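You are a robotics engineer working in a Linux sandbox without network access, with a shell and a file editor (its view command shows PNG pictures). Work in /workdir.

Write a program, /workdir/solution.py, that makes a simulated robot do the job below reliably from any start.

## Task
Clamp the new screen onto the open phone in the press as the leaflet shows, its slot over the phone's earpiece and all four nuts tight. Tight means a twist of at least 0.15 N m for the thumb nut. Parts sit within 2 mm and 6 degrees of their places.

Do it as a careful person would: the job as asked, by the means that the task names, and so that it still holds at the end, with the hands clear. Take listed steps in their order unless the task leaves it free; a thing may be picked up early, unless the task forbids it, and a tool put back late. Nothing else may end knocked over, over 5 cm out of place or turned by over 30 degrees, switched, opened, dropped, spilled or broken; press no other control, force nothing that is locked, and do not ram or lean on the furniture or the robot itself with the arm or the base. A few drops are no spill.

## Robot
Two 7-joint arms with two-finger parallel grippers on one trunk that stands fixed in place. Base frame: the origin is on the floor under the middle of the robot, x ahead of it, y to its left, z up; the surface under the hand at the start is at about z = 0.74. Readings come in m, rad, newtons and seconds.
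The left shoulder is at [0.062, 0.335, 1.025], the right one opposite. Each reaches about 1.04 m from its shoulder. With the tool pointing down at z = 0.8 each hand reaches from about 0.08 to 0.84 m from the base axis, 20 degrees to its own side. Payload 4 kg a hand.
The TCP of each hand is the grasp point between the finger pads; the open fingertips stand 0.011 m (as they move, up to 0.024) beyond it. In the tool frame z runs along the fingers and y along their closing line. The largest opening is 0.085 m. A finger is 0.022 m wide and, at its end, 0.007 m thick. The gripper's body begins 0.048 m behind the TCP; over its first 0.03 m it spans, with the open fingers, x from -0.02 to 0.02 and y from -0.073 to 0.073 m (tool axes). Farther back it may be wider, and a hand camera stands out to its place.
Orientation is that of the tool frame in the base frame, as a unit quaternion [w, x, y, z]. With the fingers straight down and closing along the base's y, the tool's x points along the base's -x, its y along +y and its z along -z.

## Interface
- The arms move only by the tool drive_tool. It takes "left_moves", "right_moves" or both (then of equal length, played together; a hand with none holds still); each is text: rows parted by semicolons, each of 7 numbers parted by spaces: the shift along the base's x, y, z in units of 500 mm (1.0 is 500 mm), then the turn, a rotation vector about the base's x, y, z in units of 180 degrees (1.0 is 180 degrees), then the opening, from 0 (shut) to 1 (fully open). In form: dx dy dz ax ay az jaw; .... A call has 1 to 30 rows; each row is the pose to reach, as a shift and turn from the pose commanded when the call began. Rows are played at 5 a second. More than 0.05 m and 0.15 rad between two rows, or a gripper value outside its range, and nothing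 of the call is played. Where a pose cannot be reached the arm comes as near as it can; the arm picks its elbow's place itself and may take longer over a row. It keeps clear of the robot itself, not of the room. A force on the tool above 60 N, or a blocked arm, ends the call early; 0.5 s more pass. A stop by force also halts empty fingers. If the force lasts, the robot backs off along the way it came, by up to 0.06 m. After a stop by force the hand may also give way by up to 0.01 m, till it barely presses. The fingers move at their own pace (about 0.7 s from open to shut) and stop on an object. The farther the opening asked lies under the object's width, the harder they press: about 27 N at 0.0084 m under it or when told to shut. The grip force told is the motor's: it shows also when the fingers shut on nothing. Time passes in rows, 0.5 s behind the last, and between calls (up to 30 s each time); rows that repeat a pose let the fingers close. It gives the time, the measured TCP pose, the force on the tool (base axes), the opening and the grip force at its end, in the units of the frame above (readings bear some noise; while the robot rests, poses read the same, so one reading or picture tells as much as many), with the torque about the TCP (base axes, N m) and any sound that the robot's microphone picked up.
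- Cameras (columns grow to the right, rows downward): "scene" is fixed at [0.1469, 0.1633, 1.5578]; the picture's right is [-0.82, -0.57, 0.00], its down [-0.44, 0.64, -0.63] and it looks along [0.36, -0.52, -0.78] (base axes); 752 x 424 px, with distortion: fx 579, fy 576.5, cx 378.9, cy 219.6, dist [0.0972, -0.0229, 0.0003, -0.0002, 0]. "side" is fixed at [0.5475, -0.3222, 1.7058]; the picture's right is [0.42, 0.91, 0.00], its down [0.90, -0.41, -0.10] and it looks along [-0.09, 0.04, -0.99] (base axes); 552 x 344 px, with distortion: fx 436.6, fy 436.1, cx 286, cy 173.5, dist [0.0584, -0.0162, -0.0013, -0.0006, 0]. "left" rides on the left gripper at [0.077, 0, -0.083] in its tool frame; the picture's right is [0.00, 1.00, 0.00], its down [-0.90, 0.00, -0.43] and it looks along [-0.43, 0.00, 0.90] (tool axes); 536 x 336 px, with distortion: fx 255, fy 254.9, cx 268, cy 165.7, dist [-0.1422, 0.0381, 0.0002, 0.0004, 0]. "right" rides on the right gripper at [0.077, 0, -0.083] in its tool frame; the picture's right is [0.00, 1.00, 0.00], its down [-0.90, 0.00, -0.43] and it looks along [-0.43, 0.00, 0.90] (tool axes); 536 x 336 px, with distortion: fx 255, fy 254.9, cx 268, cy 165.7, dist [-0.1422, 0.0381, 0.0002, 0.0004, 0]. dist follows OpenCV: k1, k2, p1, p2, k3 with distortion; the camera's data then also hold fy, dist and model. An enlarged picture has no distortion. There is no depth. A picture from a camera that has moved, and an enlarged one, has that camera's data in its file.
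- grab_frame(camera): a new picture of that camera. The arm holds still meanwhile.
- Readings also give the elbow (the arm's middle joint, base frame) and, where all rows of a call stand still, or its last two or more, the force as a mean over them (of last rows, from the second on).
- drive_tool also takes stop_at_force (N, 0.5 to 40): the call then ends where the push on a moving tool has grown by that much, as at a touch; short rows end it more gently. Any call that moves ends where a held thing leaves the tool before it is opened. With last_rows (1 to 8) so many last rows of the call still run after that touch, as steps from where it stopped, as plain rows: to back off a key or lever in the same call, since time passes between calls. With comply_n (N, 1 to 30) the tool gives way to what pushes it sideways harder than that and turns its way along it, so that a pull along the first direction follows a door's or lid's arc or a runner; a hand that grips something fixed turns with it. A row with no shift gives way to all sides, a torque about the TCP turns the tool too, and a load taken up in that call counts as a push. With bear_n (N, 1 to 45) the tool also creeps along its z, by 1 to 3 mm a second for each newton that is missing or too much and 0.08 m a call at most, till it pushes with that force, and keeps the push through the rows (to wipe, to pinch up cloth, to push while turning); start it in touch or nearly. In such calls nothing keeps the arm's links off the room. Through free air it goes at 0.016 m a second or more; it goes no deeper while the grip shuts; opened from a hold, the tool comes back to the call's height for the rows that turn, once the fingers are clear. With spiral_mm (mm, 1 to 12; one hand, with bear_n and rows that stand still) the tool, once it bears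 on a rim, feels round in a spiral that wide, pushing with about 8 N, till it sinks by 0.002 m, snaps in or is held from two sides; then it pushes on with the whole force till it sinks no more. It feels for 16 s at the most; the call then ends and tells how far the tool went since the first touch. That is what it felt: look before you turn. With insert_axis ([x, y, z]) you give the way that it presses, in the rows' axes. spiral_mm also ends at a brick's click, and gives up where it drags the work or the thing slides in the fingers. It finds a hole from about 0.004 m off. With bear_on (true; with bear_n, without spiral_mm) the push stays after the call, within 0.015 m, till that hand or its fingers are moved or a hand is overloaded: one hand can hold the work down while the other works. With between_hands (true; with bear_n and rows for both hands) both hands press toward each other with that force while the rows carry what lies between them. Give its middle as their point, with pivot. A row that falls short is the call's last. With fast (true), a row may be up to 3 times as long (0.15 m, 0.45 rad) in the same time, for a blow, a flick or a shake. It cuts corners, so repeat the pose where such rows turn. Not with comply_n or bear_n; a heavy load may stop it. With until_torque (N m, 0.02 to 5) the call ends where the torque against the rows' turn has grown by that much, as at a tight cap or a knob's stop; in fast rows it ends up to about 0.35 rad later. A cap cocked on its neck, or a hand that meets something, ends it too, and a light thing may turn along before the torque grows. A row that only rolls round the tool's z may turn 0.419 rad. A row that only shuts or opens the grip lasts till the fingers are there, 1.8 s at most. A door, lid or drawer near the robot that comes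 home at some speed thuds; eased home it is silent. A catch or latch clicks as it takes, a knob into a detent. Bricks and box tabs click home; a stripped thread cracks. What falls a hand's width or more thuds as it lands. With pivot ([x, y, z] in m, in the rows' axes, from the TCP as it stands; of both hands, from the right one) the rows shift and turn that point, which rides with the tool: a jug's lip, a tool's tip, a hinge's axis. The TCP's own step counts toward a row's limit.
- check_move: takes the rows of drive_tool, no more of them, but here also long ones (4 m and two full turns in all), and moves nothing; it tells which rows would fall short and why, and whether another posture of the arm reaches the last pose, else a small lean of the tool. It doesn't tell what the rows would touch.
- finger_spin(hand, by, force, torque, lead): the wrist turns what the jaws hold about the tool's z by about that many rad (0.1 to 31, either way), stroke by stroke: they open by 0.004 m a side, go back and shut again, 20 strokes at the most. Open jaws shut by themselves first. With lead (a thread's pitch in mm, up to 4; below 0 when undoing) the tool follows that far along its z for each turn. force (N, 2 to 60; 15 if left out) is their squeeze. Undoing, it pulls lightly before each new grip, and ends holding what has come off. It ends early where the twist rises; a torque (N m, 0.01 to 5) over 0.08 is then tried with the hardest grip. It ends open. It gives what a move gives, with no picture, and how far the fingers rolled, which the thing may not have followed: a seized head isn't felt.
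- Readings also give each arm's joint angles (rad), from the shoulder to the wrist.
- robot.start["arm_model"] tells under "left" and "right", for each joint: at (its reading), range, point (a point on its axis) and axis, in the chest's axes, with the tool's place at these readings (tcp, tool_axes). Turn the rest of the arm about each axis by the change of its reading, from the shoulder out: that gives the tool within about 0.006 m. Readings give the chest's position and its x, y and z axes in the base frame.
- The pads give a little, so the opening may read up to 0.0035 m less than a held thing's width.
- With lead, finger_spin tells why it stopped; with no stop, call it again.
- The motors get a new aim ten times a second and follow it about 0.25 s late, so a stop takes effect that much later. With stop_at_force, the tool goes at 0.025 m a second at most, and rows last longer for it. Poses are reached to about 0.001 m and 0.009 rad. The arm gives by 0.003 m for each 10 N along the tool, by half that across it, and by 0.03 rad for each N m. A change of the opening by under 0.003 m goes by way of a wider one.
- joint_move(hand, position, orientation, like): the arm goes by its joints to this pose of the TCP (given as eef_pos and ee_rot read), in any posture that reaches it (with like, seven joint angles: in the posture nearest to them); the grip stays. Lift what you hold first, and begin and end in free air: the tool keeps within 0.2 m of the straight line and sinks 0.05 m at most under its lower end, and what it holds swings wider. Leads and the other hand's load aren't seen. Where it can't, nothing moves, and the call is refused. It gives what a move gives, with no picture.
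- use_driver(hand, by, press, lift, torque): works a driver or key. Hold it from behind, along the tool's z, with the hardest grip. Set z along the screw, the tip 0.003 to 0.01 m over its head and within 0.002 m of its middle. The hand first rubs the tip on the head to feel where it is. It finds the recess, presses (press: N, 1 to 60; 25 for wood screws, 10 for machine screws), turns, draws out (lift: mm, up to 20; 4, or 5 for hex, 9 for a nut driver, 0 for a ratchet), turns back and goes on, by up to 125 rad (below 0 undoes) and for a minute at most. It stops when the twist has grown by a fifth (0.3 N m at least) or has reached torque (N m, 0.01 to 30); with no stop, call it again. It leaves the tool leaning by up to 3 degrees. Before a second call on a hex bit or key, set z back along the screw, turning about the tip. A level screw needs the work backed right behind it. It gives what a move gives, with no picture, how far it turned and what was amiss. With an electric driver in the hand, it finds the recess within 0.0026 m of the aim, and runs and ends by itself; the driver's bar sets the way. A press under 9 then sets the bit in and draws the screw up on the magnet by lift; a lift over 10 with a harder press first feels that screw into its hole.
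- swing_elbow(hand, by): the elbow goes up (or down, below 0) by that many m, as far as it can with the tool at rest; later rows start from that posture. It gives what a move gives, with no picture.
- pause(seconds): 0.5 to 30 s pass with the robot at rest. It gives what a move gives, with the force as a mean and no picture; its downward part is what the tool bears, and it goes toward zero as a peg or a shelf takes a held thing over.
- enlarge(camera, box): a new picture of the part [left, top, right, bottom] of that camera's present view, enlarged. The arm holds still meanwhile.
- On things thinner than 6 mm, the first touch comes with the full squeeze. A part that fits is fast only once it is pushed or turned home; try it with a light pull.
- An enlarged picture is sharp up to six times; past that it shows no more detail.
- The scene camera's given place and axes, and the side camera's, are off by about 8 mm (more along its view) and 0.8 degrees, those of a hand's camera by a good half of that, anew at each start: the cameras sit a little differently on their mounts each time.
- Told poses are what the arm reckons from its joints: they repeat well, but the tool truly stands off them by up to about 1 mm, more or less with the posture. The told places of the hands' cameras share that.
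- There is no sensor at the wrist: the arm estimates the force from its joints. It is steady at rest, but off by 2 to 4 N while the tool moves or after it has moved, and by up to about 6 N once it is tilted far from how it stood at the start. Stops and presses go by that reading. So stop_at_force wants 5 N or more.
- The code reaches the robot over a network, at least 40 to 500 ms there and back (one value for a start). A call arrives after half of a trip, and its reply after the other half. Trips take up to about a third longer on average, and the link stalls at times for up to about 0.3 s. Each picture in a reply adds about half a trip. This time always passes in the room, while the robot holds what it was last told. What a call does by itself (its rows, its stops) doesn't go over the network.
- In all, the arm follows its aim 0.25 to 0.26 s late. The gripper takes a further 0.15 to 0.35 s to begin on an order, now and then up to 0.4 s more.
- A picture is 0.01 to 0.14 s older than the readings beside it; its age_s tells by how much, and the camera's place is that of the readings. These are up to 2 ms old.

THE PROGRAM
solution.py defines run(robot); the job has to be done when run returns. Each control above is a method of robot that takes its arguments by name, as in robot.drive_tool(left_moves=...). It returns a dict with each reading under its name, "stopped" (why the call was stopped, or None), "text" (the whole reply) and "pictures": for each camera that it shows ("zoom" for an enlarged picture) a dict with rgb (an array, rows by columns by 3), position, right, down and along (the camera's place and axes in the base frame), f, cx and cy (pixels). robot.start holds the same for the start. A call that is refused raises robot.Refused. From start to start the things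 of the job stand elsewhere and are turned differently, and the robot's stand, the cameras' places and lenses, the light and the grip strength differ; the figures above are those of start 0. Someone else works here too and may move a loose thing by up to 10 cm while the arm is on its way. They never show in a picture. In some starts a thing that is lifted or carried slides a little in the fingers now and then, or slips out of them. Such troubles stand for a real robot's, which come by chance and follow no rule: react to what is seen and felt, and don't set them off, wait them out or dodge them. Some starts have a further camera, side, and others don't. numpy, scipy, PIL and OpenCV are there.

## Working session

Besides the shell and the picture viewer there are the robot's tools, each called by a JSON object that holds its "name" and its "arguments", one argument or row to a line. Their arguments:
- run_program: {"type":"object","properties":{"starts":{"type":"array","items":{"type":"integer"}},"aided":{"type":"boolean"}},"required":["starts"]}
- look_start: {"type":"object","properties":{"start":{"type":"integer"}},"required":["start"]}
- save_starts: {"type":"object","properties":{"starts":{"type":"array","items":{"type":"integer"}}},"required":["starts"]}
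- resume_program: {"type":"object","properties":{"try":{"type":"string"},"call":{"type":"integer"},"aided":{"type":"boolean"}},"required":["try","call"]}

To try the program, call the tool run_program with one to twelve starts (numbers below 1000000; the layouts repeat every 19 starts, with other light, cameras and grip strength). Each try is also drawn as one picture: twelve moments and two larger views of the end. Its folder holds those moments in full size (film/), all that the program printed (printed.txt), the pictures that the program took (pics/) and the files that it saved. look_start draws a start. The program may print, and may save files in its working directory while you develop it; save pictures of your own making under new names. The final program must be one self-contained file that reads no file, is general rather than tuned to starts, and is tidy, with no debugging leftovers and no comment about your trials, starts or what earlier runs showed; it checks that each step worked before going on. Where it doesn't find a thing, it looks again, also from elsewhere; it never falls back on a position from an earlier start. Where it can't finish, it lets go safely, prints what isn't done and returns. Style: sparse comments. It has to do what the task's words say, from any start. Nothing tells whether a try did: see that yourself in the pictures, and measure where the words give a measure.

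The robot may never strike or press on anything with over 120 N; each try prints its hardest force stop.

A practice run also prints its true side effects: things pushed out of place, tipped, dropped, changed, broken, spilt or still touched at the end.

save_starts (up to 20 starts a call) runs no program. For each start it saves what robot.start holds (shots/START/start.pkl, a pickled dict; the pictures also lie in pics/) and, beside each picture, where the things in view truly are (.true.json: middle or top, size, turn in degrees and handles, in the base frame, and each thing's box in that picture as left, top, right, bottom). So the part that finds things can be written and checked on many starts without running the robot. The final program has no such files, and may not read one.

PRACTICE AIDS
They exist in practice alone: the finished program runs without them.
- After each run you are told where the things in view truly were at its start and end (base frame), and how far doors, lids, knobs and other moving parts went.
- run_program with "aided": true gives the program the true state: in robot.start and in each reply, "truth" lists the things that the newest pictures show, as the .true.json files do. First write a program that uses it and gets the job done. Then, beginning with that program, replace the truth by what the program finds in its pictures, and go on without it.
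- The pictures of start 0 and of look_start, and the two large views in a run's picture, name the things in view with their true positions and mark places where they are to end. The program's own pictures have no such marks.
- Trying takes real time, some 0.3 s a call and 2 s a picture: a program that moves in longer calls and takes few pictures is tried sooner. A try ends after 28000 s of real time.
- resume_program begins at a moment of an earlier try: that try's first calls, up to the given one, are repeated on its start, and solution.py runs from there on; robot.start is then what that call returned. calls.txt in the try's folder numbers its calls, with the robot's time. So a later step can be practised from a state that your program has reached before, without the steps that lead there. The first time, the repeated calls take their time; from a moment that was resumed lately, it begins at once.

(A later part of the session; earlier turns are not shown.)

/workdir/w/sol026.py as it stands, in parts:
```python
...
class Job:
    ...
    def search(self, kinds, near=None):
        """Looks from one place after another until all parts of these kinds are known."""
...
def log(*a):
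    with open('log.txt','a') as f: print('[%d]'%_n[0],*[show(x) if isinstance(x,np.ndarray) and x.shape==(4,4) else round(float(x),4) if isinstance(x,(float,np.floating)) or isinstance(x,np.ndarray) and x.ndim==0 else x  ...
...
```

View /workdir/w/a.png

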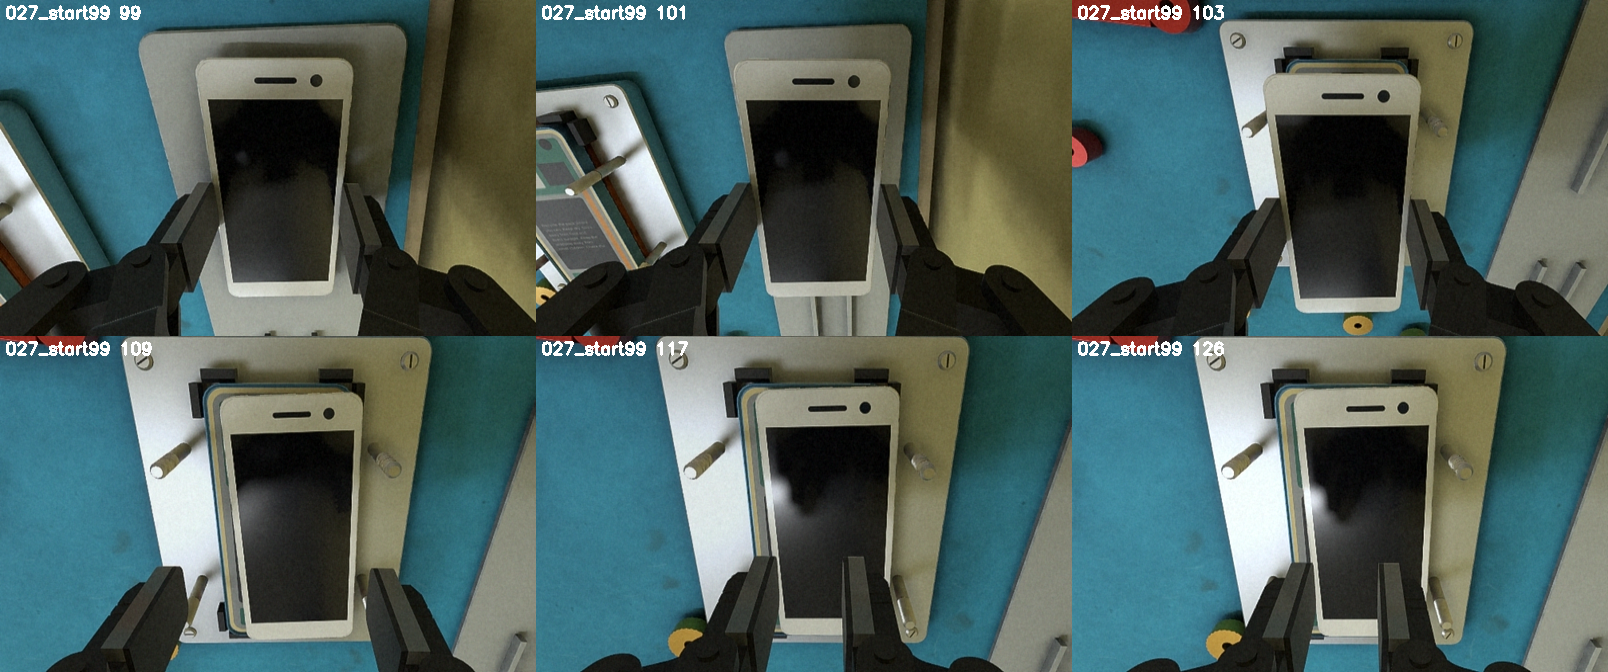

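```bash
cd /workdir && cat > w/seatstat.py <<'E'
import glob,re,collections
d=collections.defaultdict(list)
for f in sorted(glob.glob('runs/*/log.txt')):
    kind=None
    for l in open(f):
        m=re.search(r'\] install (\w+)',l)
        if m: kind=m.group(1)
        m=re.search(r'seated ([\d.]+) \((.*?)\)',l)
        if m and int(f.split('/')[1][:3])>=10: d[kind].append((float(m.group(1)),f.split('/')[1],m.group(2)))
for k,v in d.items():
    v.sort()
    print(k,len(v))
    for x in v:
        if 0<x[0]<0.85: print('   ',x)
E
python3 w/seatstat.py | cut -c1-120 | head -150; cat src/c_models.py src/d_find.py
```

```text
pad 74
    (0.0109, '025_start67', '-1.4 0.4 2.1 | -0.0 0.9 2.7')
    (0.4783, '025_start67', '-1.2 -7.0 7.5 | -2.0 -0.7 4.2')
    (0.6087, '025_start67', '-0.3 -7.9 3.2 | -0.2 0.3 3.7')
    (0.7609, '027_start86', '-0.2 -0.5 -1.4 | -0.0 0.4 0.1')
    (0.7826, '025_start81', '-0.4 0.1 -1.3 | -0.0 0.4 -0.1')
    (0.8261, '026_start85', '-0.3 0.1 -0.9 | -0.0 0.2 0.1')
    (0.8261, '027_start91', '-0.0 0.3 -1.0 | -0.0 0.3 -0.1')
    (0.8478, '025_start59', '-0.0 -0.0 -1.3 | -0.0 0.5 0.1')
    (0.8478, '025_start67', '0.0 -0.3 -0.7 | 0.0 0.3 -0.0')
phone 76
    (0.1273, '018_start14', '1.7 2.0 2.9 | -0.1 0.1 -0.3')
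    (0.2111, '027_start103', '1.0 0.1 0.8 | 0.5 1.4 0.9')
    (0.2364, '018_start14', '0.5 1.3 0.9 | 0.3 1.8 -2.0')
    (0.2545, '018_start14', '1.7 2.4 3.2 | -0.3 -0.2 0.0')
    (0.3556, '027_start103', '0.7 1.6 2.0 | 1.1 -0.1 -0.3')
    (0.3889, '027_start103', '1.0 1.9 1.8 | 0.6 0.1 0.8')
screen 77
    (0.1778, '018_start14', '-1.2 -0.4 6.2 | -0.0 0.3 -0.0')
    (0.2667, '018_start14', '-0.7 -1.7 -0.0 | -0.0 1.8 1.0')
    (0.2778, '018_start14', '-0.9 -1.9 -0.3 | 0.0 1.9 0.9')
    (0.4286, '027_start99', '0.3 0.6 0.8 | -0.0 0.3 0.1')
    (0.4286, '027_start99', '0.6 0.6 0.8 | 0.1 0.3 0.2')
    (0.4333, '018_start14', '-0.6 -0.1 6.6 | 0.0 1.3 -0.1')
    (0.4405, '027_start99', '-2.2 0.6 0.8 | 0.5 0.7 0.2')
    (0.4444, '027_start99', '0.3 0.5 0.6 | 0.1 0.4 0.3')
    (0.4643, '027_start99', '0.1 0.6 0.0 | -0.0 0.8 0.4')
    (0.4643, '027_start99', '0.1 0.6 1.5 | -0.0 -0.6 -0.3')
bar 133
    (0.0357, '025_start57', '0.1 -0.6 -0.4 | -0.0 -0.9 0.1')
    (0.0417, '018_start17', '-0.3 -0.3 3.1 | 0.2 -1.7 -2.2')
    (0.0804, '025_start57', '-0.0 0.5 -0.1 | -0.0 0.1 0.3')
    (0.0917, '018_start6', '-0.8 -0.4 3.3 | 0.0 -0.9 -2.2')
    (0.1, '018_start17', '-0.5 -0.6 -2.7 | -0.0 -0.9 2.6')
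    (0.1083, '018_start6', '-0.2 -1.2 -1.9 | -0.0 -0.8 2.7')
    (0.4167, '016_start2', '0.3 0.2 -1.0 | 0.4 -0.6 0.2')
    (0.4722, '016_start8', '1.8 0.1 -2.7 | 0.7 1.0 0.2')
    (0.5, '016_start11', '0.0 -0.1 -1.1 | 0.1 0.1 -0.2')
    (0.5278, '016_start0', '-1.3 -0.8 -1.2 | -0.0 -0.7 -0.1')
    (0.5278, '016_start2', '0.8 0.2 -1.2 | 1.3 -0.0 0.3')
    (0.5385, '026_start72', '-0.5 -0.5 -0.3 | -0.0 -0.0 0.2')
    (0.5385, '027_start100', '-0.7 -0.1 -0.6 | -0.0 -0.1 -0.2')
    (0.5556, '016_start4', '-0.2 -0.5 -0.8 | -0.0 0.1 -0.0')
    (0.5556, '016_start4', '0.1 -0.6 -0.8 | -0.3 0.2 0.0')
    (0.5577, '025_start62', '0.0 0.0 -0.2 | -0.0 0.1 -0.1')
    (0.5577, '025_start81', '-0.7 0.4 -0.3 | -0.1 0.1 0.0')
    (0.5577, '025_start92', '-0.1 -0.1 -0.2 | 0.1 -0.3 0.1')
    (0.5577, '027_start100', '-0.2 -0.0 -0.3 | -0.1 0.0 -0.3')
    (0.5577, '027_start101', '-0.3 -0.7 0.0 | 0.1 -0.0 0.2')
    (0.5577, '027_start78', '-0.0 -0.4 0.3 | 0.0 -0.1 -0.1')
    (0.5577, '027_start86', '-0.3 -0.1 0.0 | 0.1 -0.2 0.5')
    (0.5769, '025_start66', '-0.2 -0.3 -0.1 | -0.0 0.2 -0.0')
    (0.5769, '025_start70', '0.2 -0.3 0.1 | 0.0 -0.4 -0.0')
    (0.5769, '026_start68', '0.1 -0.6 -0.2 | 0.0 0.1 -0.0')
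    (0.5769, '026_start72', '-0.3 -0.3 -0.5 | -0.0 0.1 -0.0')
    (0.5769, '026_start74', '0.3 -0.4 0.0 | 0.0 0.0 0.0')
    (0.5769, '026_start75', '-0.5 0.1 -0.3 | -0.0 0.0 0.0')
    (0.5769, '026_start85', '-0.2 -0.3 -0.1 | 0.0 0.0 0.0')
    (0.5769, '026_start85', '0.1 -0.5 0.4 | 0.1 -0.0 -0.1')
    (0.5833, '016_start9', '-1.6 0.3 -1.1 | -0.6 -1.7 -0.3')
    (0.5909, '022_start51', '0.5 0.0 -0.3 | 0.0 -0.3 0.1')
    (0.5909, '022_start55', '0.0 0.1 -0.4 | -0.0 0.1 0.1')
    (0.5962, '025_start57', '0.3 -0.6 -0.2 | 0.0 0.4 -0.0')
    (0.5962, '025_start64', '0.1 -0.2 0.0 | 0.0 0.2 -0.3')
    (0.5962, '025_start81', '0.1 -0.6 -0.3 | -0.0 0.1 -0.1')
    (0.5962, '027_start78', '0.2 -0.5 0.1 | 0.0 -0.2 0.1')
    (0.6111, '016_start0', '-1.2 -0.4 -1.0 | 0.0 -1.2 -0.1')
    (0.6111, '016_start2', '1.3 0.1 -1.5 | 1.3 0.1 -0.0')
    (0.6136, '018_start13', '-0.3 0.1 -0.2 | -0.0 -0.3 0.3')
    (0.6136, '018_start13', '0.1 -0.4 0.1 | 0.0 -0.2 0.1')
    (0.6154, '025_start66', '-0.2 0.1 0.0 | -0.0 0.2 -0.2')
    (0.6154, '026_start68', '0.2 0.0 -0.5 | 0.0 0.2 -0.1')
    (0.6154, '026_start69', '0.0 -0.1 -0.2 | -0.0 0.2 0.1')
    (0.6154, '026_start71', '-0.1 -0.3 -0.2 | -0.0 -0.1 0.2')
    (0.6154, '026_start82', '0.3 -0.3 -0.2 | -0.0 0.2 -0.1')
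    (0.6154, '026_start89', '0.2 -0.6 0.0 | 0.0 -0.2 -0.2')
    (0.6154, '027_start77', '0.3 -0.1 0.0 | 0.0 -0.2 0.2')
    (0.6346, '026_start74', '0.4 0.3 -0.1 | -0.0 0.1 -0.1')
    (0.6346, '026_start80', '-0.4 -0.1 0.1 | 0.0 0.1 -0.0')
    (0.6346, '026_start84', '-0.3 -0.2 0.0 | -0.0 -0.2 0.1')
    (0.6346, '027_start76', '-0.1 -0.7 -0.1 | -0.0 0.1 -0.0')
    (0.6346, '027_start77', '-0.2 0.1 -0.4 | 0.1 -0.3 -0.0')
    (0.6346, '027_start87', '-0.1 -0.7 0.1 | 0.0 0.2 0.0')
    (0.6346, '027_start91', '0.1 -0.6 -0.2 | 0.0 0.0 -0.0')
    (0.6346, '027_start91', '0.2 -0.1 0.2 | -0.0 -0.0 -0.4')
    (0.6346, '027_start93', '0.3 -0.6 -0.3 | 0.0 0.2 -0.0')
    (0.6364, '018_start15', '-0.3 -0.0 -0.2 | 0.0 0.1 -0.1')
    (0.6364, '022_start11', '0.1 0.4 -0.4 | -0.0 0.2 -0.1')
    (0.6364, '022_start55', '-0.3 -0.3 -0.5 | -0.0 -0.0 -0.1')
    (0.6538, '025_start58', '0.0 -0.1 0.0 | 0.1 -0.1 0.0')
    (0.6538, '025_start59', '0.1 -0.8 -0.6 | 0.0 -0.4 -0.0')
    (0.6538, '025_start60', '-0.1 -0.4 0.3 | -0.0 -0.2 -0.0')
    (0.6538, '025_start62', '-0.1 -0.5 -0.2 | 0.0 0.1 -0.1')
    (0.6538, '025_start67', '-0.4 -0.5 -0.1 | 0.0 0.1 -0.1')
    (0.6538, '025_start73', '-0.1 -0.2 -0.1 | 0.0 -0.4 0.2')
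    (0.6538, '025_start92', '-0.2 -0.1 -0.3 | 0.1 -0.4 0.2')
    (0.6538, '026_start75', '0.0 0.2 -0.2 | -0.0 -0.0 -0.0')
    (0.6538, '026_start82', '-0.0 -0.5 0.2 | 0.0 0.1 0.2')
    (0.6538, '026_start84', '-0.2 0.7 -0.1 | 0.0 -0.2 0.1')
    (0.6538, '027_start103', '-0.2 -0.1 0.1 | 0.0 -0.2 -0.2')
    (0.6538, '027_start103', '0.2 -0.1 -0.3 | 0.0 -0.3 0.1')
    (0.6538, '027_start76', '-0.2 -0.2 -0.1 | -0.0 0.0 0.0')
    (0.6538, '027_start86', '-0.2 -0.5 -0.8 | -0.0 0.1 -0.1')
    (0.6538, '027_start87', '-0.2 -0.4 0.2 | 0.1 0.2 -0.2')
    (0.6538, '027_start93', '0.3 -0.2 -0.3 | -0.0 0.3 -0.2')
    (0.6591, '018_start16', '0.4 -0.4 -0.1 | 0.0 -0.2 0.0')
    (0.6591, '018_start6', '0.2 -0.5 -0.1 | 0.0 0.2 -0.0')
    (0.6591, '022_start11', '0.2 -0.6 -0.5 | 0.0 0.3 0.1')
    (0.6591, '022_start43', '-0.3 -0.9 -0.4 | 0.0 0.2 -0.0')
    (0.6591, '022_start43', '0.2 -0.2 -0.4 | -0.1 0.1 0.0')
    (0.6591, '022_start54', '-0.0 0.1 -0.1 | 0.0 -0.3 -0.2')
    (0.6731, '025_start57', '0.6 0.1 -0.2 | -0.0 0.3 -0.0')
    (0.6731, '025_start67', '-0.2 -0.1 0.1 | -0.0 0.2 -0.1')
    (0.6731, '025_start73', '0.5 0.1 0.1 | 0.0 -0.1 0.1')
    (0.6731, '026_start71', '-0.1 -0.2 0.0 | -0.0 -0.3 0.1')
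    (0.6731, '027_start101', '-0.1 -0.6 -0.2 | 0.0 0.2 -0.0')
    (0.6818, '018_start11', '-0.3 -0.1 -0.3 | 0.0 0.2 -0.1')
    (0.6818, '018_start14', '0.4 -0.0 -0.3 | 0.0 -0.2 0.2')
    (0.6818, '018_start17', '-0.1 -0.2 0.1 | -0.0 0.2 -0.2')
    (0.6818, '018_start18', '0.3 0.1 -0.1 | 0.0 -0.1 0.1')
    (0.6818, '018_start7', '-0.4 -0.4 0.8 | 0.1 1.3 -0.1')
    (0.6818, '022_start40', '0.7 -0.0 0.1 | 0.0 -0.4 -0.1')
    (0.6818, '022_start44', '-0.7 -0.3 0.2 | -0.0 0.1 -0.1')
    (0.6818, '022_start54', '-0.2 0.1 -0.0 | -0.0 -0.4 0.2')
    (0.6818, '022_start65', '0.1 0.2 0.0 | -0.0 0.0 -0.2')
    (0.6923, '025_start59', '0.1 -0.3 -0.2 | 0.0 -0.3 0.1')
    (0.6923, '025_start64', '0.5 0.1 0.3 | 0.0 0.2 0.1')
    (0.6923, '026_start69', '0.4 -0.5 -0.3 | -0.0 0.4 -0.1')
    (0.6923, '026_start80', '0.3 0.2 0.1 | -0.0 0.1 -0.3')
    (0.6923, '026_start89', '-0.2 -0.0 0.0 | -0.0 -0.3 0.0')
    (0.6923, '027_start111', '-0.2 -0.3 -0.3 | 0.0 -0.2 0.0')
    (0.7045, '018_start17', '0.2 0.3 -0.4 | -0.1 0.2 -0.0')
    (0.7045, '018_start18', '-0.2 -0.4 -0.2 | 0.0 -0.2 0.1')
    (0.7045, '018_start5', '-0.4 -0.5 -0.3 | -0.0 0.2 -0.0')
    (0.7045, '018_start6', '0.2 -0.2 0.0 | -0.0 0.3 -0.0')
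    (0.7045, '022_start40', '0.1 0.0 -0.3 | -0.0 -0.4 0.1')
    (0.7045, '022_start41', '-0.0 -0.6 -0.1 | 0.0 -0.5 0.0')
    (0.7045, '022_start41', '0.1 0.0 -0.0 | 0.0 -0.3 -0.2')
    (0.7045, '022_start52', '0.2 -0.1 -0.1 | 0.0 -0.2 -0.1')
    (0.7045, '022_start56', '-0.3 0.3 -0.2 | -0.0 0.0 0.1')
    (0.7045, '022_start65', '0.1 -0.2 -0.2 | 0.0 -0.2 -0.1')
    (0.7115, '025_start58', '-0.2 0.0 -0.3 | 0.1 -0.5 0.1')
    (0.7115, '025_start60', '0.1 -0.1 0.1 | 0.0 -0.1 -0.1')
    (0.7115, '026_start83', '-0.1 -0.2 -0.0 | 0.0 0.1 -0.1')
    (0.7273, '018_start1', '0.4 -0.4 -0.3 | 0.0 -0.5 0.2')
    (0.7273, '022_start44', '0.4 0.2 -0.1 | -0.0 0.2 -0.2')
    (0.7273, '022_start52', '0.2 0.2 -0.2 | 0.0 -0.3 0.1')
    (0.7308, '025_start70', '-0.4 -0.4 -0.2 | 0.0 -0.5 0.0')
    (0.7308, '027_start111', '-0.4 0.1 -0.2 | 0.0 -0.3 0.0')
    (0.75, '018_start14', '-0.2 -0.3 0.0 | 0.0 -0.5 -0.1')


def colours(rgb, level=None):
    """Soft colour classes, each from 0 to 1, and the brightness of the blue mat that they are scaled by."""
    h, s, v = cv2.split(cv2.cvtColor(rgb.astype(np.float32) / 255, cv2.COLOR_RGB2HSV))

    def hue(middle, width):
        return ramp(np.abs((h - middle + 180) % 360 - 180), width + 5, width)

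    blue = hue(197, 17) * ramp(s, 0.3, 0.45)
    level = level or (np.median(v[blue > 0.5]) if (blue > 0.5).sum() > 200 else np.percentile(v, 75) + 1e-3)
    lit, glare = ramp(v, 0.03, 0.08), ramp(v / level, 1.55, 1.75) * ramp(s, 0.45, 0.3)
    return {"blue": blue,
            "orange": hue(22, 8) * ramp(s, 0.35, 0.55) * lit,
            "red": hue(-4, 15) * ramp(s, 0.25, 0.4) * lit,
            "green": hue(150, 22) * ramp(s, 0.15, 0.3) * lit,
            "gold": np.maximum(hue(45, 13) * np.maximum(ramp(s, 0.42, 0.6), ramp(v / level, 1.4, 1.6)) * lit, glare),
            "dark": ramp(v / level, 0.8, 0.45) * lit,
            "pale": ramp(s, 0.4, 0.25) * ramp(v / level, 0.6, 1.0)}, level


def box(x, y, x0, x1, y0, y1, radius=0.0):
    """Signed distance to a rounded rectangle."""
    qx = np.abs(x - (x0 + x1) / 2) - (x1 - x0) / 2 + radius
    qy = np.abs(y - (y0 + y1) / 2) - (y1 - y0) / 2 + radius
    return np.hypot(np.maximum(qx, 0), np.maximum(qy, 0)) + np.minimum(np.maximum(qx, qy), 0) - radius


def band(distance, low, high):
    return (distance > low) & (distance < high)


# Edge samples are rows of: point (mm), tangent, outward direction, the normals of the two faces
# that meet there, and the colour change to expect on the way out (zero for any change).
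BRIGHTER, DARKER, ANY = (0.34, 0.33, 0.33), (-0.34, -0.33, -0.33), (0, 0, 0)
REDDER, GREENER, LESS_RED, LESS_ORANGE = (1, 0, 0), (0, 1, 0), (-0.8, 0.4, 0.4), (-0.7, 0, 0.7)


def samples(point, tangent, out, face_a, face_b, change):
    columns = point, tangent, out, face_a, face_b, change
    return np.stack([np.broadcast_to(np.array(column, float), (len(point), 3)) for column in columns], 1)


def contour(x0, x1, y0, y1, radius=2.0, step=2.5):
    """Points and outward normals around a rounded rectangle."""
    middle, core = np.array([x0 + x1, y0 + y1]) / 2, np.array([x1 - x0, y1 - y0]) / 2 - radius
    points, normals = [], []
    for axis, side in itertools.product((0, 1), (-1, 1)):
        normal, along = side * np.eye(2)[axis], np.eye(2)[1 - axis]
        count = int(2 * core[1 - axis] / step)
        for t in (np.arange(count) + 0.5) / max(count, 1) * 2 - 1:
            points.append(middle + normal * (core[axis] + radius) + along * t * core[1 - axis])
            normals.append(normal)
    count = 4 * int(np.pi / 2 * radius / step + 0.2)
    for angle in (np.arange(count) + 0.5) / max(count, 1) * 2 * np.pi:
        normal = np.array([np.cos(angle), np.sin(angle)])
        points.append(middle + np.sign(normal) * core + radius * normal)
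        normals.append(normal)
    return np.array(points), np.array(normals)


def ring(x, y, radius, step):
    return contour(x - radius, x + radius, y - radius, y + radius, radius, step)


def printed(outline, z, change):
    """An edge in a top face."""
    point, out = np.c_[outline[0], np.full(len(outline[0]), z)], np.c_[outline[1], np.zeros(len(outline[1]))]
    return samples(point, np.cross(UP, out), out, UP, -UP, change)


def rim(outline, z, face, change):
    """An edge between a wall and the top (face 1) or the underside (face -1)."""
    edges = printed(outline, z, change)
    edges[:, 3], edges[:, 4] = face * UP, edges[:, 2]
    return edges


def guide_edges():
    profile = np.array([(0, 0), (5, 0), (5, 8.55), (1.8, 8.55), (0, 7.05)])
    rows = []
    for inner, low, high, axes in ((29.55, 48.65, 61.65, [0, 1, 2]), (61.7, 16.5, 29.5, [1, 0, 2])):
        corners = np.c_[np.zeros(5), profile + (inner, 0)]
        sides = np.roll(corners, -1, 0) - corners
        faces = unit(np.cross(sides, (1, 0, 0)))
        block = []
        for i, corner in enumerate(corners):
            along = corner + np.outer(np.linspace(low + 2, high - 2, 8), (1, 0, 0))
            block.append(samples(along, (1, 0, 0), faces[i - 1] + faces[i], faces[i - 1], faces[i], BRIGHTER))
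            for x, end in ((low, (-1, 0, 0)), (high, (1, 0, 0))):
                across = corner + (x, 0, 0) + np.outer((0.3, 0.5, 0.7), sides[i])
                if np.linalg.norm(sides[i]) > 3:
                    block.append(samples(across, unit(sides[i]), faces[i] + end, faces[i], end, BRIGHTER))
        for sx, sy in itertools.product((-1, 1), (-1, 1)):
            mirrored = np.vstack(block)
            mirrored[:, :5] = mirrored[:, :5][..., axes] * (sx, sy, 1)
            rows.append(mirrored)
    return np.vstack(rows)


class Kind:
    """A kind of thing, given in mm.

    face is the height of its colour pattern; pattern(x, y) lists (colour, where it is, where it is not).
    period is its symmetry about z, and tops are (outline, height) of what a finger could land on.
    A loose part also has its count, the height it usually lies at, the width it is gripped at, and
    the fingertips' possible heights over its underside and shifts from its middle, best first.
    """

    def __init__(self, name, size, face, period, edges, pattern, tops, count=0, rest=0, width=0, grips=(), shifts=()):
        self.name, self.period, self.pattern, self.count = name, period, pattern, count
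        self.size, self.face, self.rest, self.width, self.grips, self.shifts = (
            np.array(value) * MM for value in (size, face, rest, width, grips, shifts))
        self.tops = np.vstack([printed(outline, z, ANY)[:, 0] for outline, z in tops]) * MM
        self.edges = np.vstack(edges)
        self.edges[:, 0] *= MM

    def corners(self, T, margin=0.0):
        x, y, z = self.size / (2, 2, 1) + (margin, margin, 0)
        return apply(T, list(itertools.product((-x, x), (-y, y), (0, z))))


def press_pattern(x, y):
    plate = box(x, y, -77.7, 77.7, -61.75, 61.75, 6)
    guides = np.minimum(box(abs(x), abs(y), 48.6, 61.6, 29.5, 34.5), box(abs(x), abs(y), 61.7, 66.7, 16.5, 29.5))
    return [("blue", band(plate, 5, 13), band(plate, -20, -1)), ("dark", guides < 1, band(guides, 5, 12))]


def pad_pattern(x, y):
    body = box(x, y, -61, 61, -29, 29, 7.7)
    return [("orange", band(body, -12, 0), band(body, 0, 8))]


BATTERY, SHIELD, CHIP = (-40.8, 16.7, -17.7, 22.06), (24.9, 44.4, -0.16, 20.0), (26.35, 40.76, -19.84, -3.26)
BOARDS = (-55.1, -44.3, -22.1, 22.1), (20.35, 55.2, -23.2, 23.2)
DISPLAY, SLOT = (-48.2, 45.8, -24.4, 24.4), (51.4, 53.4, -7.3, 7.3)


def phone_pattern(x, y):
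    battery, shield, chip = (box(x, y, *b) < 0 for b in (BATTERY, SHIELD, CHIP))
    boards = ((box(x, y, *BOARDS[0]) < 0) | (box(x, y, *BOARDS[1]) < 0)) & ~shield & ~chip
    body = box(x, y, -61, 61, -29, 29, 7)
    return [("green", boards, battery | shield | band(body, -3, 4)),
            ("dark", battery | chip, shield | band(body, -4, 0))]


def screen_pattern(x, y):
    display = box(x, y, *DISPLAY)
    bezel = (box(x, y, -59.65, 59.65, -27.5, 27.5, 6) < 0) & (display > 0)
    return [("dark", band(display, -8, 0), bezel), ("pale", bezel, band(display, -8, 0))]


def bar_pattern(x, y):
    body = np.minimum(box(x, y, -33, 33, -9, 9), np.hypot(abs(x) - 42.2, y) - 10.6)
    return [("red", body < 0, band(body, 1, 8))]


def nut_pattern(x, y):
    r = np.hypot(x, y)
    return [("gold", band(r, 4.5, 11.5), band(r, 14, 20) | (r < 2.5))]


def wheel_pattern(x, y):
    return [("gold", box(x, y, -4, 4, -9, 9) < 0, band(np.hypot(x, y), 16, 20))]


def nut_edges(T):
    """The edges of the nut's knurled disc and of the hub under it, moved by T."""
    rows = [rim(ring(0, 0, 12.33, 1.5), z, face, ANY) for z, face in ((13, 1), (4, -1))]
    for radius, z, face, change in ((12.33, 13, 1, ANY), (3.36, 13, 1, REDDER), (12.33, 4, -1, ANY), (6.9, 0, -1, ANY),
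                                    (4.4, 0, -1, REDDER)):
        rows.append(printed(ring(0, 0, radius, 0.3 + radius / 20), z, change))
        rows[-1][:, 3:5] = face * UP, 0 * UP
    edges = np.vstack(rows)
    edges[:, :5] = edges[:, :5] @ T[:3, :3].T
    edges[:, 0] += T[:3, 3]
    return [edges]


def bar_edges():
    rows = []
    for side in (-1, 1):
        points, normals = ring(side * 42.2, 0, 10.55, 1.2)
        outer = side * normals[:, 0] > -0.5
        flank = np.c_[np.linspace(-30, 30, 24), np.full(24, side * 9.0)], np.tile((0.0, side), (24, 1))
        rows += [printed((points[outer], normals[outer]), 12, LESS_RED), printed(flank, 12, LESS_RED),
                 printed(ring(side * 42.2, 0, 3.33, 1.0), 12, REDDER)]
    return rows


def press_tops():
    tops = [(contour(-77.7, 77.7, -61.75, 61.75, 5.8, 1), 0)]
    for sx, sy in itertools.product((-1, 1), (-1, 1)):
        tops.append((ring(sx * STUD_X / MM, sy * STUD_Y / MM, 3, 1), STUD_TOP / MM))
        for x0, x1, y0, y1 in ((48.6, 61.6, 29.5, 34.5), (61.7, 66.7, 16.5, 29.5)):
            tops.append((contour(*sorted((sx * x0, sx * x1)), *sorted((sy * y0, sy * y1)), 0.1, 1), 8.55))
    return tops


CASE = contour(-61, 61, -29, 29, 7.7)
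PRESS = Kind("press", (155.4, 123.5, 0), 4, np.pi,
             [guide_edges(), rim(contour(-77.7, 77.7, -61.75, 61.75, 5.8, 4), 0, 1, (-1, 0, 0))], press_pattern,
             press_tops())
PAD = Kind("pad", (122, 58, 4), 4, np.pi, [rim(CASE, 4, 1, LESS_ORANGE), rim(CASE, 0, -1, LESS_ORANGE)], pad_pattern,
           [(CASE, 4)], count=1, rest=-1, width=58, grips=(-1, 0.5), shifts=(0, 5, -5, 10, -10))
PHONE = Kind("phone", (122, 58, 8.7), 7.2, 2 * np.pi,
             [printed(contour(*b), 7.2, change) for b, change in
              ((BATTERY, BRIGHTER), (SHIELD, DARKER), (CHIP, GREENER), (BOARDS[0], REDDER), (BOARDS[1], REDDER))],
             phone_pattern, [(CASE, 8.7)],
             count=1, rest=-12, width=58, grips=(1.5, 3, 4.5), shifts=(0, 5, -5, 10, -10, 14, -14))
SCREEN = Kind("screen", (119.3, 55, 2.3), 2.3, 2 * np.pi,
              [printed(outline, 2.3, BRIGHTER) for outline in
               (contour(*DISPLAY, 1.0), contour(*SLOT, 1.0, 0.6), ring(52.4, -14.5, 2.1, 0.7))],
              screen_pattern, [(contour(-59.65, 59.65, -27.5, 27.5, 6), 2.3)],
              count=1, rest=-1, width=55, grips=(-1.5, 0.3), shifts=(0, 5, -5))
BAR = Kind("bar", (105.6, 21.2, 12), 12, np.pi, bar_edges(), bar_pattern,
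           [(outline, 12) for outline in (contour(-42, 42, -9, 9), ring(-42.2, 0, 10.6, 1), ring(42.2, 0, 10.6, 1))],
           count=2, rest=-12, width=18, grips=(2, 4.5, 7), shifts=(0, 6, -6, 12, -12, 18, -18))
NUT = Kind("nut", (24.6, 24.6, 13), 13, 0, nut_edges(pose()), nut_pattern, [(ring(0, 0, 12.3, 1), 13)],
           count=4, rest=-12, width=24.4, grips=(2.5, 5, 7.5), shifts=(0, 2, -2, 4, -4))
PARTS = PAD, PHONE, SCREEN, BAR, NUT

# A fallen nut may lie hub up, or stand on its edge with the hub toward x. DISC is the height of its disc's middle.
HUB_UP = Kind("nut", (24.6, 24.6, 13), 10, 0, nut_edges(pose((0, 0, 13), (np.pi, 0, 0))), nut_pattern,
              [(ring(0, 0, 12.3, 1), 13)], rest=-12, width=24.4, grips=(2.5, 5), shifts=(0, 2, -2, 4, -4))
ON_EDGE = Kind("nut", (17, 24.6, 24.6), 21, 2 * np.pi, nut_edges(pose((8.5, 0, 12.3), (0, -np.pi / 2, 0))),
               wheel_pattern, [(contour(-4.5, 8.5, -12.3, 12.3), 24.6)],
               rest=-12, width=24.4, grips=(8,), shifts=(0, 4, -4))
DISC = {NUT: 8.5 * MM, HUB_UP: 4.5 * MM, ON_EDGE: 12.3 * MM}


def match(chart, kind, count=1):
    """The best places of a kind's pattern in a map, as (score, pose)."""
    n = int((np.hypot(*kind.size[:2]) / 2 + 10 * MM) / chart.cell)
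    u, v = np.mgrid[-n:n + 1, -n:n + 1] * chart.cell / MM
    best = np.full(chart.seen.shape, -1.0, np.float32)
    turned = np.zeros_like(best)
    for yaw in np.arange(0, kind.period or 1e-3, np.radians(5)):
        c, s = np.cos(yaw), np.sin(yaw)
        layers = kind.pattern(c * u + s * v, c * v - s * u)
        score = sum(cv2.filter2D(chart.classes[name], -1, (on / on.sum() - off / off.sum()).astype(np.float32),
                                 borderType=cv2.BORDER_CONSTANT) for name, on, off in layers) / len(layers)
        turned[score > best] = yaw
        best = np.maximum(best, score)
    peaks = []
    for _ in range(count):
        i, j = np.unravel_index(best.argmax(), best.shape)
        peaks.append((float(best[i, j]), chart.frame @ flat(chart.x[i, j], chart.y[i, j], -kind.face, turned[i, j])))
        cv2.circle(best, (int(j), int(i)), int(0.8 * kind.size[1] / chart.cell), -1.0, -1)
    return peaks


def likeness(view, kind, T):
    """How well the colours at T fit the kind's pattern, marked down where too little of it shows."""
    half = kind.size[:2] / 2 + 8 * MM
    chart = Map(view, T @ pose((0, 0, kind.face)), -half, half, MM)
    scores = []
    for name, on, off in kind.pattern(chart.x / MM, chart.y / MM):
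        inside, outside = (chart.classes[name][zone & chart.seen].sum() / max((zone & chart.seen).sum(), 1)
                           for zone in (on, off))
        scores.append((inside - outside) * ramp(chart.seen[on].mean(), 0.45, 0.75))
    return np.mean(scores)


def find_edges(view, kind, T, span):
    """Looks across each visible model edge. Gives the edges, what was found, the normals and which are real."""
    edges = kind.edges
    toward = apply(inv(T), view.T[:3, 3]) - edges[:, 0]
    edges = edges[((edges[:, 3] * toward).sum(1) > 0) != ((edges[:, 4] * toward).sum(1) > 0)]
    edges = edges[view.sees(view.project(apply(T, edges[:, 0])), 3)]
    point, change = edges[:, 0], edges[:, 5]
    uv, ahead, out = (view.project(apply(T, point + 1e-4 * d)) for d in (0, edges[:, 1], edges[:, 2]))
    normal = unit(ahead - uv)[:, ::-1] * (1, -1)
    normal *= np.sign(((out - uv) * normal).sum(1, keepdims=True))
    scale = view.scale(T[:3, 3])
    stride = max(0.5, 0.1 * MM * scale)
    n = int(max(1.5, span * scale) / stride) + 2
    offsets = np.arange(-n, n + 1) * stride
    if not hasattr(view, "smooth"):
        view.smooth = cv2.split(cv2.GaussianBlur(view.rgb.astype(np.float32), (0, 0), 1.4 * stride))
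    at = uv[:, None] + offsets[:, None] * normal[:, None]
    profile = np.stack([map_coordinates(c, [at[..., 1], at[..., 0]], order=1, mode="nearest") for c in view.smooth], -1)
    step = profile[:, 2:] - profile[:, :-2]
    directed, plain = (step * change[:, None]).sum(2), np.linalg.norm(step, axis=2) / 1.7
    response = np.where(change.any(1, keepdims=True), directed, plain)
    k, rows = response[:, 1:-1].argmax(1) + 1, np.arange(len(point))
    before, peak, after = response[rows, k - 1], response[rows, k], response[rows, k + 1]
    shift = offsets[k + 1] + 0.5 * stride * (before - after) / np.minimum(before - 2 * peak + after, -1e-6)
    return edges, uv + shift[:, None] * normal, normal, (peak > 3.5) & (peak >= before) & (peak >= after)


def fit(kind, views, T, slack, spans=(4, 2.5, 1.5, 0.8, 0.6), seen=None):
    """Fits a kind's edges to views, starting from T, which is trusted to slack (mm and degrees, own axes).

    Gives the pose and the share of edges that agree with it, lengthwise or crosswise, whichever is less.
    Where seen tells the pose that each view's camera alone sees, the camera's seat on the hand is
    fitted too, and given as a third result.
    """
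    sigma = np.r_[np.array(slack[:3]) * MM, np.radians(slack[3:]), ([8 * MM] * 3 + [0.015] * 3) * bool(seen)]

    def state(x):
        for view in views if seen else ():
            view.T = view.told @ pose(x[6:9], x[9:])
        return T @ pose(x[:3], x[3:6])

    def residuals(x):
        now = state(x)
        return np.concatenate([((view.project(apply(now, edges[ok, 0])) - uv[ok]) * normal[ok]).sum(1) / pixel
                               for view, pixel, (edges, uv, normal, ok) in zip(views, pixels, found)])

    x = np.zeros(len(sigma))
    pixels = [max(1.0, 0.25 * MM * view.scale(T[:3, 3])) for view in views]
    for turn, span in enumerate(spans):
        now = state(x)
        found = [find_edges(view, kind, view.T @ seen[i] if seen and not turn else now, span * MM)
                 for i, view in enumerate(views)]
        edges, real = (np.concatenate([f[i] for f in found]) for i in (0, 3))
        if real.sum() < 15:
            return (T, 0.0) + (np.eye(4),) * bool(seen)
        for _ in range(3):
            r = residuals(x)
            J = np.stack([(residuals(x + d) - r) / 1e-6 for d in 1e-6 * np.eye(len(x))], 1) * sigma
            weight = 1 / (1 + (r / max(0.3, 3 * np.median(np.abs(r)))) ** 2)
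            x -= sigma * np.linalg.solve(J.T @ (J * weight[:, None]) + np.eye(len(x)), J.T @ (weight * r) + x / sigma)
    real[real] = np.abs(residuals(x)) < 1.0
    crosswise = np.abs(edges[:, 1, 1]) > 0.7
    agree = min(real[group].sum() / max(group.sum(), 12) for group in (crosswise, ~crosswise))
    return (state(x), agree) + ((pose(x[6:9], x[9:]),) if seen else ())


def refit(kind, view, T, slack):
    """A fit from a good guess, which looks wider only if the nearest edges don't agree."""
    near = fit(kind, [view], T, slack, (1.5, 1.5, 0.8, 0.6))
    return near if near[1] > 0.85 else max(near, fit(kind, [view], T, slack), key=lambda found: found[1])


def levelled(kind, T):
    """T without a tilt that is too small to be real; a nut always counts as lying level."""
    if kind not in DISC and tilt_of(T) > np.radians(3):
        return T
    middle = DISC.get(kind, 0) * UP
    return flat(*apply(T, middle) - middle, yaw_of(T))


def recognise(view, kind, T, plate, expected):
    """How surely a part lies near T, and its pose: at its usual height if that fits about as well as any."""
    count = 2 if kind is SCREEN else 12 if kind is ON_EDGE else 1
    guesses = [T @ flat(0, 0, 0, 2 * np.pi * k / count) for k in range(count)]
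    T, agree = max((fit(kind, [view], guess, (4, 4, 4, 2, 2, 4)) for guess in guesses), key=lambda found: found[1])
    if agree < 0.3:
        return 0.0, T
    eye, face, rest = view.T[:3, 3], apply(T, (0, 0, kind.face)), plate + kind.rest
    x, y, _ = eye + (face - eye) * (rest + kind.face - eye[2]) / (face[2] - eye[2])
    resting = fit(kind, [view], flat(x, y, rest, yaw_of(T)), (3, 3, 0.01, 0.01, 0.01, 3), (2, 1, 0.6))
    if resting[1] > agree - 0.1 or T[2, 3] < plate - PLATE_HEIGHT - 0.002:
        T, agree = resting[0], max(agree, resting[1])
    return agree * max(likeness(view, kind, T), 0.6 * (expected and agree > 0.75)), levelled(kind, T)


def identify_nut(view, middle):
    """How the nut with its disc near that point lies, seen from close by: (agreement, kind, pose)."""
    around = np.arange(12) * np.pi / 6
    guesses = ([(NUT, (0, 0, 0), 0), (NUT, (0, 0, 0), -0.003), (HUB_UP, (0, 0, 0), 0), (HUB_UP, (0, 0, 0), -0.004)]
               + [(NUT, (0.4 * np.cos(a), 0.4 * np.sin(a), 0), 0) for a in around[::2]]
               + [(ON_EDGE, (0, 0, a), 0) for a in around])
    best = 0.0, None, None
    for kind, turn, lift in guesses:
        guess = pose(middle + lift * UP, turn) @ pose(-DISC[kind] * UP)
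        T, agree = fit(kind, [view], guess, (3, 3, 3, 3, 3, 10), (4, 2.5, 1.5, 1.5, 0.8, 0.6))
        best = (agree, kind, T) if agree > best[0] + 0.03 else best
        if best[0] > 0.85:
            break
    return best
```

```bash
cd /workdir && cat w/resume.py w/x4.py build.sh w/final.py w/sub.py; ls w/*.py; cat src/g_grasp.py
```

```text
def resume_job(robot, run, side='right'):
    import re
    s=int(run.split('start')[1]); st=_pickle.load(open('/workdir/shots/%d/start.pkl'%(s if s<38 else s%19),'rb'))
    now=dict(robot.start); robot=_Spy(robot); robot.start={**st,**{k:v for k,v in now.items() if k!='pictures'}}
    arm=Arm(robot,side); first=_Spy(robot.r); first.start=st; arm.camera=Arm(first,side).camera
    line=[l for l in open('/workdir/runs/%s/log.txt'%run) if ' mount ' in l][0]; Ts=[]
    for m in re.finditer(r'\(([-\d. ]+)\|([-\d. ]+)\)',line):
        T=np.eye(4); T[:3,3]=np.array(m[1].split(),float)/1000; T[:3,:3]=Rotation.from_euler('xyz',np.array(m[2].split(),float),degrees=True).as_matrix(); Ts.append(T)
    arm.bench=Bench(flat(*Ts[0][:3,3],yaw_of(Ts[0]))); arm.mount=Ts[1]
    return Job(arm,arm.bench)
def truth(arm,name):
    r=arm.robot.grab_frame(camera='right'); T=r.get('truth'); T=T['things'] if isinstance(T,dict) else T
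    return [(np.round(apply(inv(arm.bench.frame),t['centre'])*1000,1).tolist(),t['yaw']) for t in T if t['name'] in name]
def fill(job,nuts):
    b=job.bench; arm=job.arm
    job.fitted=[Part(PAD,b.at(0,0,0)),Part(PHONE,b.at(0,0,PHONE_LEVEL)),Part(SCREEN,b.at(0,0,SCREEN_LEVEL))]+[Part(BAR,b.at(x,0,BAR_LEVEL,np.pi/2)) for x in (STUD_X,-STUD_X)]
    x,y=max(itertools.product((STUD_X,-STUD_X),(STUD_Y,-STUD_Y)),key=lambda stud: arm.stretch(b.at(*stud,0)@DOWN))
    studs=[(x,y),(-x,-y),(x,-y),(-x,y)]
    job.fitted+=[Part(NUT,b.at(*s,0.0252)) for s in studs[:nuts]]
    return studs
cd /workdir; cat src/[a-z]_*.py w/dev.py "$@" > solution.py; python3 -c "import ast;ast.parse(open('solution.py').read())"; wc -l solution.py
import re,glob,ast
s=''.join(open(f).read() for f in sorted(glob.glob('/workdir/src/[a-z]_*.py')))
s=re.sub(r'(?m)^ *(log|keep)\(.*\n','',s)
s=re.sub(r' if not QUICK else .*','',s)
ast.parse(s); assert 'QUICK' not in s and '_tb' not in s
open('/workdir/solution.py','w').write(s); L=s.split('\n'); print(len(L),'lines; long:',[i+1 for i,l in enumerate(L) if len(l)>120])
def sub(p,*pairs):
    s=open('/workdir/src/'+p).read()
    for a,b in pairs:
        assert s.count(a)==1,(p,a,s.count(a))
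        s=s.replace(a,b)
    open('/workdir/src/'+p,'w').write(s)
w/base0.py
w/base1.py
w/dev.py
w/final.py
w/fitparts.py
w/fitpress.py
w/full.py
w/k.py
w/lib.py
w/mont.py
w/pic.py
w/quick.py
w/resume.py
w/seatstat.py
w/sh.py
w/sol022.py
w/sol025.py
w/sol026.py
w/sub.py
w/sum.py
w/t1.py
w/t10.py
w/t11.py
w/t12.py
w/t13.py
w/t14.py
w/t15.py
w/t16.py
w/t2.py
w/t3.py
w/t4.py
w/t5.py
w/t6.py
w/t7.py
w/t8.py
w/t9.py
w/truth.py
w/vis0.py
w/x1.py
w/x2.py
w/x3.py
w/x4.py
w/x5.py
w/x6.py


HOVER, CARRY = 0.065, 0.045
LEANS = sorted(itertools.product((0, 3, -3, 6, -6, 10, -10, 15, -15, 20, -20, 25, -25, 30, -30, 35, -35),
                                 (0, 2, -2, 5, -5, 10, -10)), key=lambda lean: abs(lean[0]) + 3 * abs(lean[1]))


def grip_pose(kind, yaw, pitch, roll, height, shift):
    """The tool in the part's frame, with the fingertips' lowest corner that high over its underside."""
    pitch, roll = np.radians((pitch, roll))
    G = pose(turn=(0, pitch, 0)) @ pose(turn=(roll, 0, 0)) @ DOWN
    tips = apply(G, hand_hull(kind.width)[:4])
    corner = np.sign(pitch) * max(0, 0.011 - (kind.size[2] - height) / (3 * abs(np.tan(pitch)) + 1e-9)) * np.cos(pitch)
    G[:3, 3] = shift - tips[:, 0].mean() - corner, -tips[:, 1].mean(), height - tips[:, 2].min()
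    return flat(0, 0, 0, yaw) @ G


def finger_room(points, tool, width, margin):
    """How far each finger can stand off a part of that width before it meets one of the points."""
    x, y, z = apply(inv(tool), points).T
    height = fingertip(width) - z
    near = (height > 0) & (np.abs(x) < np.interp(height, (0.022, 0.028), (0.011, 0.019)) + margin)
    thickness = np.interp(height, (0.003, 0.01, 0.022, 0.03, 0.06), (0.0075, 0.0125, 0.014, 0.028, 0.031))
    room = np.abs(y) - thickness - width / 2
    return np.array([room[near & (side * y > width / 2 - 0.003)].min(initial=0.02) for side in (-1, 1)])


def strain(arm, T):
    """What it costs to hold the tool at T: a stretched or folded arm, a wrist far from its middle."""
    roll = (yaw_of(T) - arm.heading(T[:3, 3])) % (2 * np.pi) - np.pi
    stretch = arm.stretch(T)
    if not LEAST_REACH < stretch < FULL_REACH:
        return np.inf
    return 200 * max(0, stretch - REACH + 0.008, LEAST_REACH + 0.015 - stretch) + 0.15 * roll ** 2


def turns(kind, place):
    """The poses that count as the same place."""
    return [place @ flat(0, 0, 0, yaw) for yaw in np.arange(0, 6.28, kind.period or np.pi / 6)]


def feasible(arm, T, opening):
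    """Whether the hand has room at T, with its body above the studs' height."""
    joints = arm.posture(T)
    body = apply(T, hand_hull(opening)[8:])[:, 2].min() - arm.bench.frame[2, 3]
    return joints is not None and body > STUD_TOP + 0.002 and arm.margins(joints, opening)[0] > -0.002


def best_turn(arm, kind, hold, place):
    """The place, turned so that the hand can best bring a part there that it holds at hold; or None."""
    options = sorted(turns(kind, place), key=lambda P: strain(arm, raised(P @ inv(hold), 0.03)))
    return next((P for P in options if feasible(arm, P @ inv(hold), kind.width + 0.006)
                 and arm.posture(raised(P @ inv(hold), CARRY - arm.bench.height(P))) is not None), None)


def plan_grasp(arm, kind, T, obstacles, place):
    """The cheapest grasp of a part at T that also serves at its place: (cost, tool in its frame, opening) or None."""
    obstacles = obstacles[np.linalg.norm(obstacles[:, :2] - T[:2, 3], axis=1) < 0.1]
    options = []
    for yaw in np.arange(0, 6.28, np.pi if kind.period else np.pi / 12):
        leans = []
        for pitch, roll in LEANS:
            if (kind.width + 0.015) * abs(np.sin(np.radians(roll))) < 0.65 * (kind.size[2] - kind.grips[0]):
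                G = grip_pose(kind, yaw, pitch, roll, kind.grips[0], 0)
                cramped = 0.006 - arm.bench.clearance(apply(T @ G, hand_hull(kind.width + 0.008))).min()
                cost = (0.1 * abs(pitch) + 0.3 * abs(roll) + 200 * max(0, cramped)
                        + max(strain(arm, raised(T @ G, up)) for up in (0, HOVER))
                        + min(strain(arm, raised(P @ G, 0.03)) for P in turns(kind, place)[::1 + 2 * (not kind.period)])
                        + 0.2 * np.linalg.norm(rotvec(T @ G @ inv(arm.aim))))
                leans.append((cost, pitch, roll))
            if len(leans) > 4 and min(leans)[0] < 0.1 * abs(pitch) + 0.3 * abs(roll):
                break
        for (cost, pitch, roll), height, shift in itertools.product(sorted(leans)[:3], kind.grips, kind.shifts):
            G = grip_pose(kind, yaw, pitch, roll, height, shift)
            room, wide = (finger_room(obstacles, T @ G, kind.width, margin) for margin in (0.8 * MM, 3 * MM))
            if room.min() > 1.2 * MM and cost < np.inf:
                gaps = np.minimum(room / 2, 4 * MM)
                gaps = np.minimum(gaps, gaps.min() + 3 * MM)
                cost += (500 * np.maximum(0, 7 * MM - room).sum() + 150 * np.clip(7 * MM - wide, 0, 7 * MM).sum()
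                         + 500 * (height - kind.grips[0]) + 2 * abs(shift) / kind.shifts.max())
                options.append((cost, G @ pose((0, (gaps[1] - gaps[0]) / 2, 0)), kind.width + gaps.sum()))
    for cost, G, opening in sorted(options, key=lambda option: option[0])[:60]:
        if (feasible(arm, T @ G, opening) and arm.posture(raised(T @ G, HOVER)) is not None
                and best_turn(arm, kind, inv(G), place) is not None):
            return cost, G, opening
    return None


def plan_push(arm, kind, T, obstacles, place):
    """A push with shut fingers after which a part can be gripped: (cost, tool at its start, shift) or None."""
    options = []
    for length in (0.025, 0.05, 0.012):
        for side, slant, flip in itertools.product(range(4), (0, 0.55, -0.55), (0, np.pi)):
            half = kind.size[side % 2] / 2
            edge = T @ flat(0, 0, 0, side * np.pi / 2) @ pose((-half, 0, 0))
            along, aside = length * np.cos(slant), length * np.sin(slant)
            shift = edge[:3, :3] @ (along + 0.004, aside, 0)
            tips = edge @ flat(-0.015, 0, max(0.001, kind.size[2] - 0.005), flip)
            start = arm.within_reach(raised(tips @ DOWN, fingertip(0) + HOVER), tips[:3, 3] + HOVER * UP)
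            start = raised(start, tips[2, 3] - apply(start, hand_hull(0)[:4])[:, 2].min())
            way = [pose(shift * t) @ start for t in (0, 0.5, 1)]
            # The pushed side follows the fingers while the far side trails.
            turn = -np.arctan2(aside, 2 * half) * (half > 0.02)
            after = edge @ flat(along, aside, 0, turn) @ inv(edge) @ T
            x, y, _ = apply(inv(after), obstacles).T
            overlap = -box(x, y, *np.outer(kind.size[:2] / 2, (-1, 1)).ravel(), kind.size[1] / 2.1).min()
            if (overlap < 2 * MM and arm.bench.clearance(kind.corners(after)).min() > 0.003
                    and min(finger_room(obstacles, P, 0, 2 * MM).min() for P in way) > MM
                    and all(feasible(arm, P, MM) for P in way + [raised(start, HOVER)])):
                grasp = plan_grasp(arm, kind, after, obstacles, place)
                options += [(grasp[0] + strain(arm, start), start, shift)] if grasp else []
        if options:
            return min(options, key=lambda option: option[0])
    return None


def plan_tip(arm, kind, T, obstacles):
    """Tool poses that swing a fallen nut a quarter turn toward upright, and its pose after that; or None."""
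    disc, hull = DISC[kind], hand_hull(kind.width + 0.008)
    faces = ConvexHull(hull).equations
    ways = [(np.pi, -1), (0, 1)] if kind is ON_EDGE else itertools.product(np.arange(12) * np.pi / 6, (-1, 1))
    options = []
    for yaw, sense in ways:
        middle, pitches = T @ flat(0, 0, disc, yaw), np.radians(4 + sense * np.linspace(-45, 45, 16))
        slope = abs(pitches[0])
        # The pads take the disc near their lowest corner, which just clears the mat.
        offset = np.sign(pitches[0]) * (0.011 - (disc - 0.0005 - 0.002 * np.cos(slope)) / np.sin(slope))
        grip = DOWN @ pose((offset, 0, 0.002 - fingertip(kind.width)))
        poses = [middle @ pose(turn=(0, pitch, 0)) @ grip for pitch in pitches]
        room = min((apply(inv(P), obstacles[::3]) @ faces[:, :3].T + faces[:, 3]).max(1).min() for P in poses[::5])
        _, y, z = np.vstack([apply(inv(arm.bench.frame) @ P, hull) for P in poses[::15]]).T
        if room > 0.006 and band(y[z < 0.012], -0.065, arm.bench.left + 0.02).all():
            poses[1:] = [raised(P, 0.02 - disc) for P in poses[1:]]
            after = middle @ flat(0, 0, -disc, np.pi * (sense < 0))
            options.append((max(strain(arm, P) for P in poses[::5]), poses, after))
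    for cost, poses, after in sorted(options, key=lambda option: option[0]):
        postures = (arm.posture(P, (0.3, 0.6)) for P in [raised(poses[0], HOVER)] + poses[::5])
        if cost < np.inf and all(q is not None and arm.margins(q, kind.width + 0.008)[0] > 0.01 for q in postures):
            return poses, after
    return None
```

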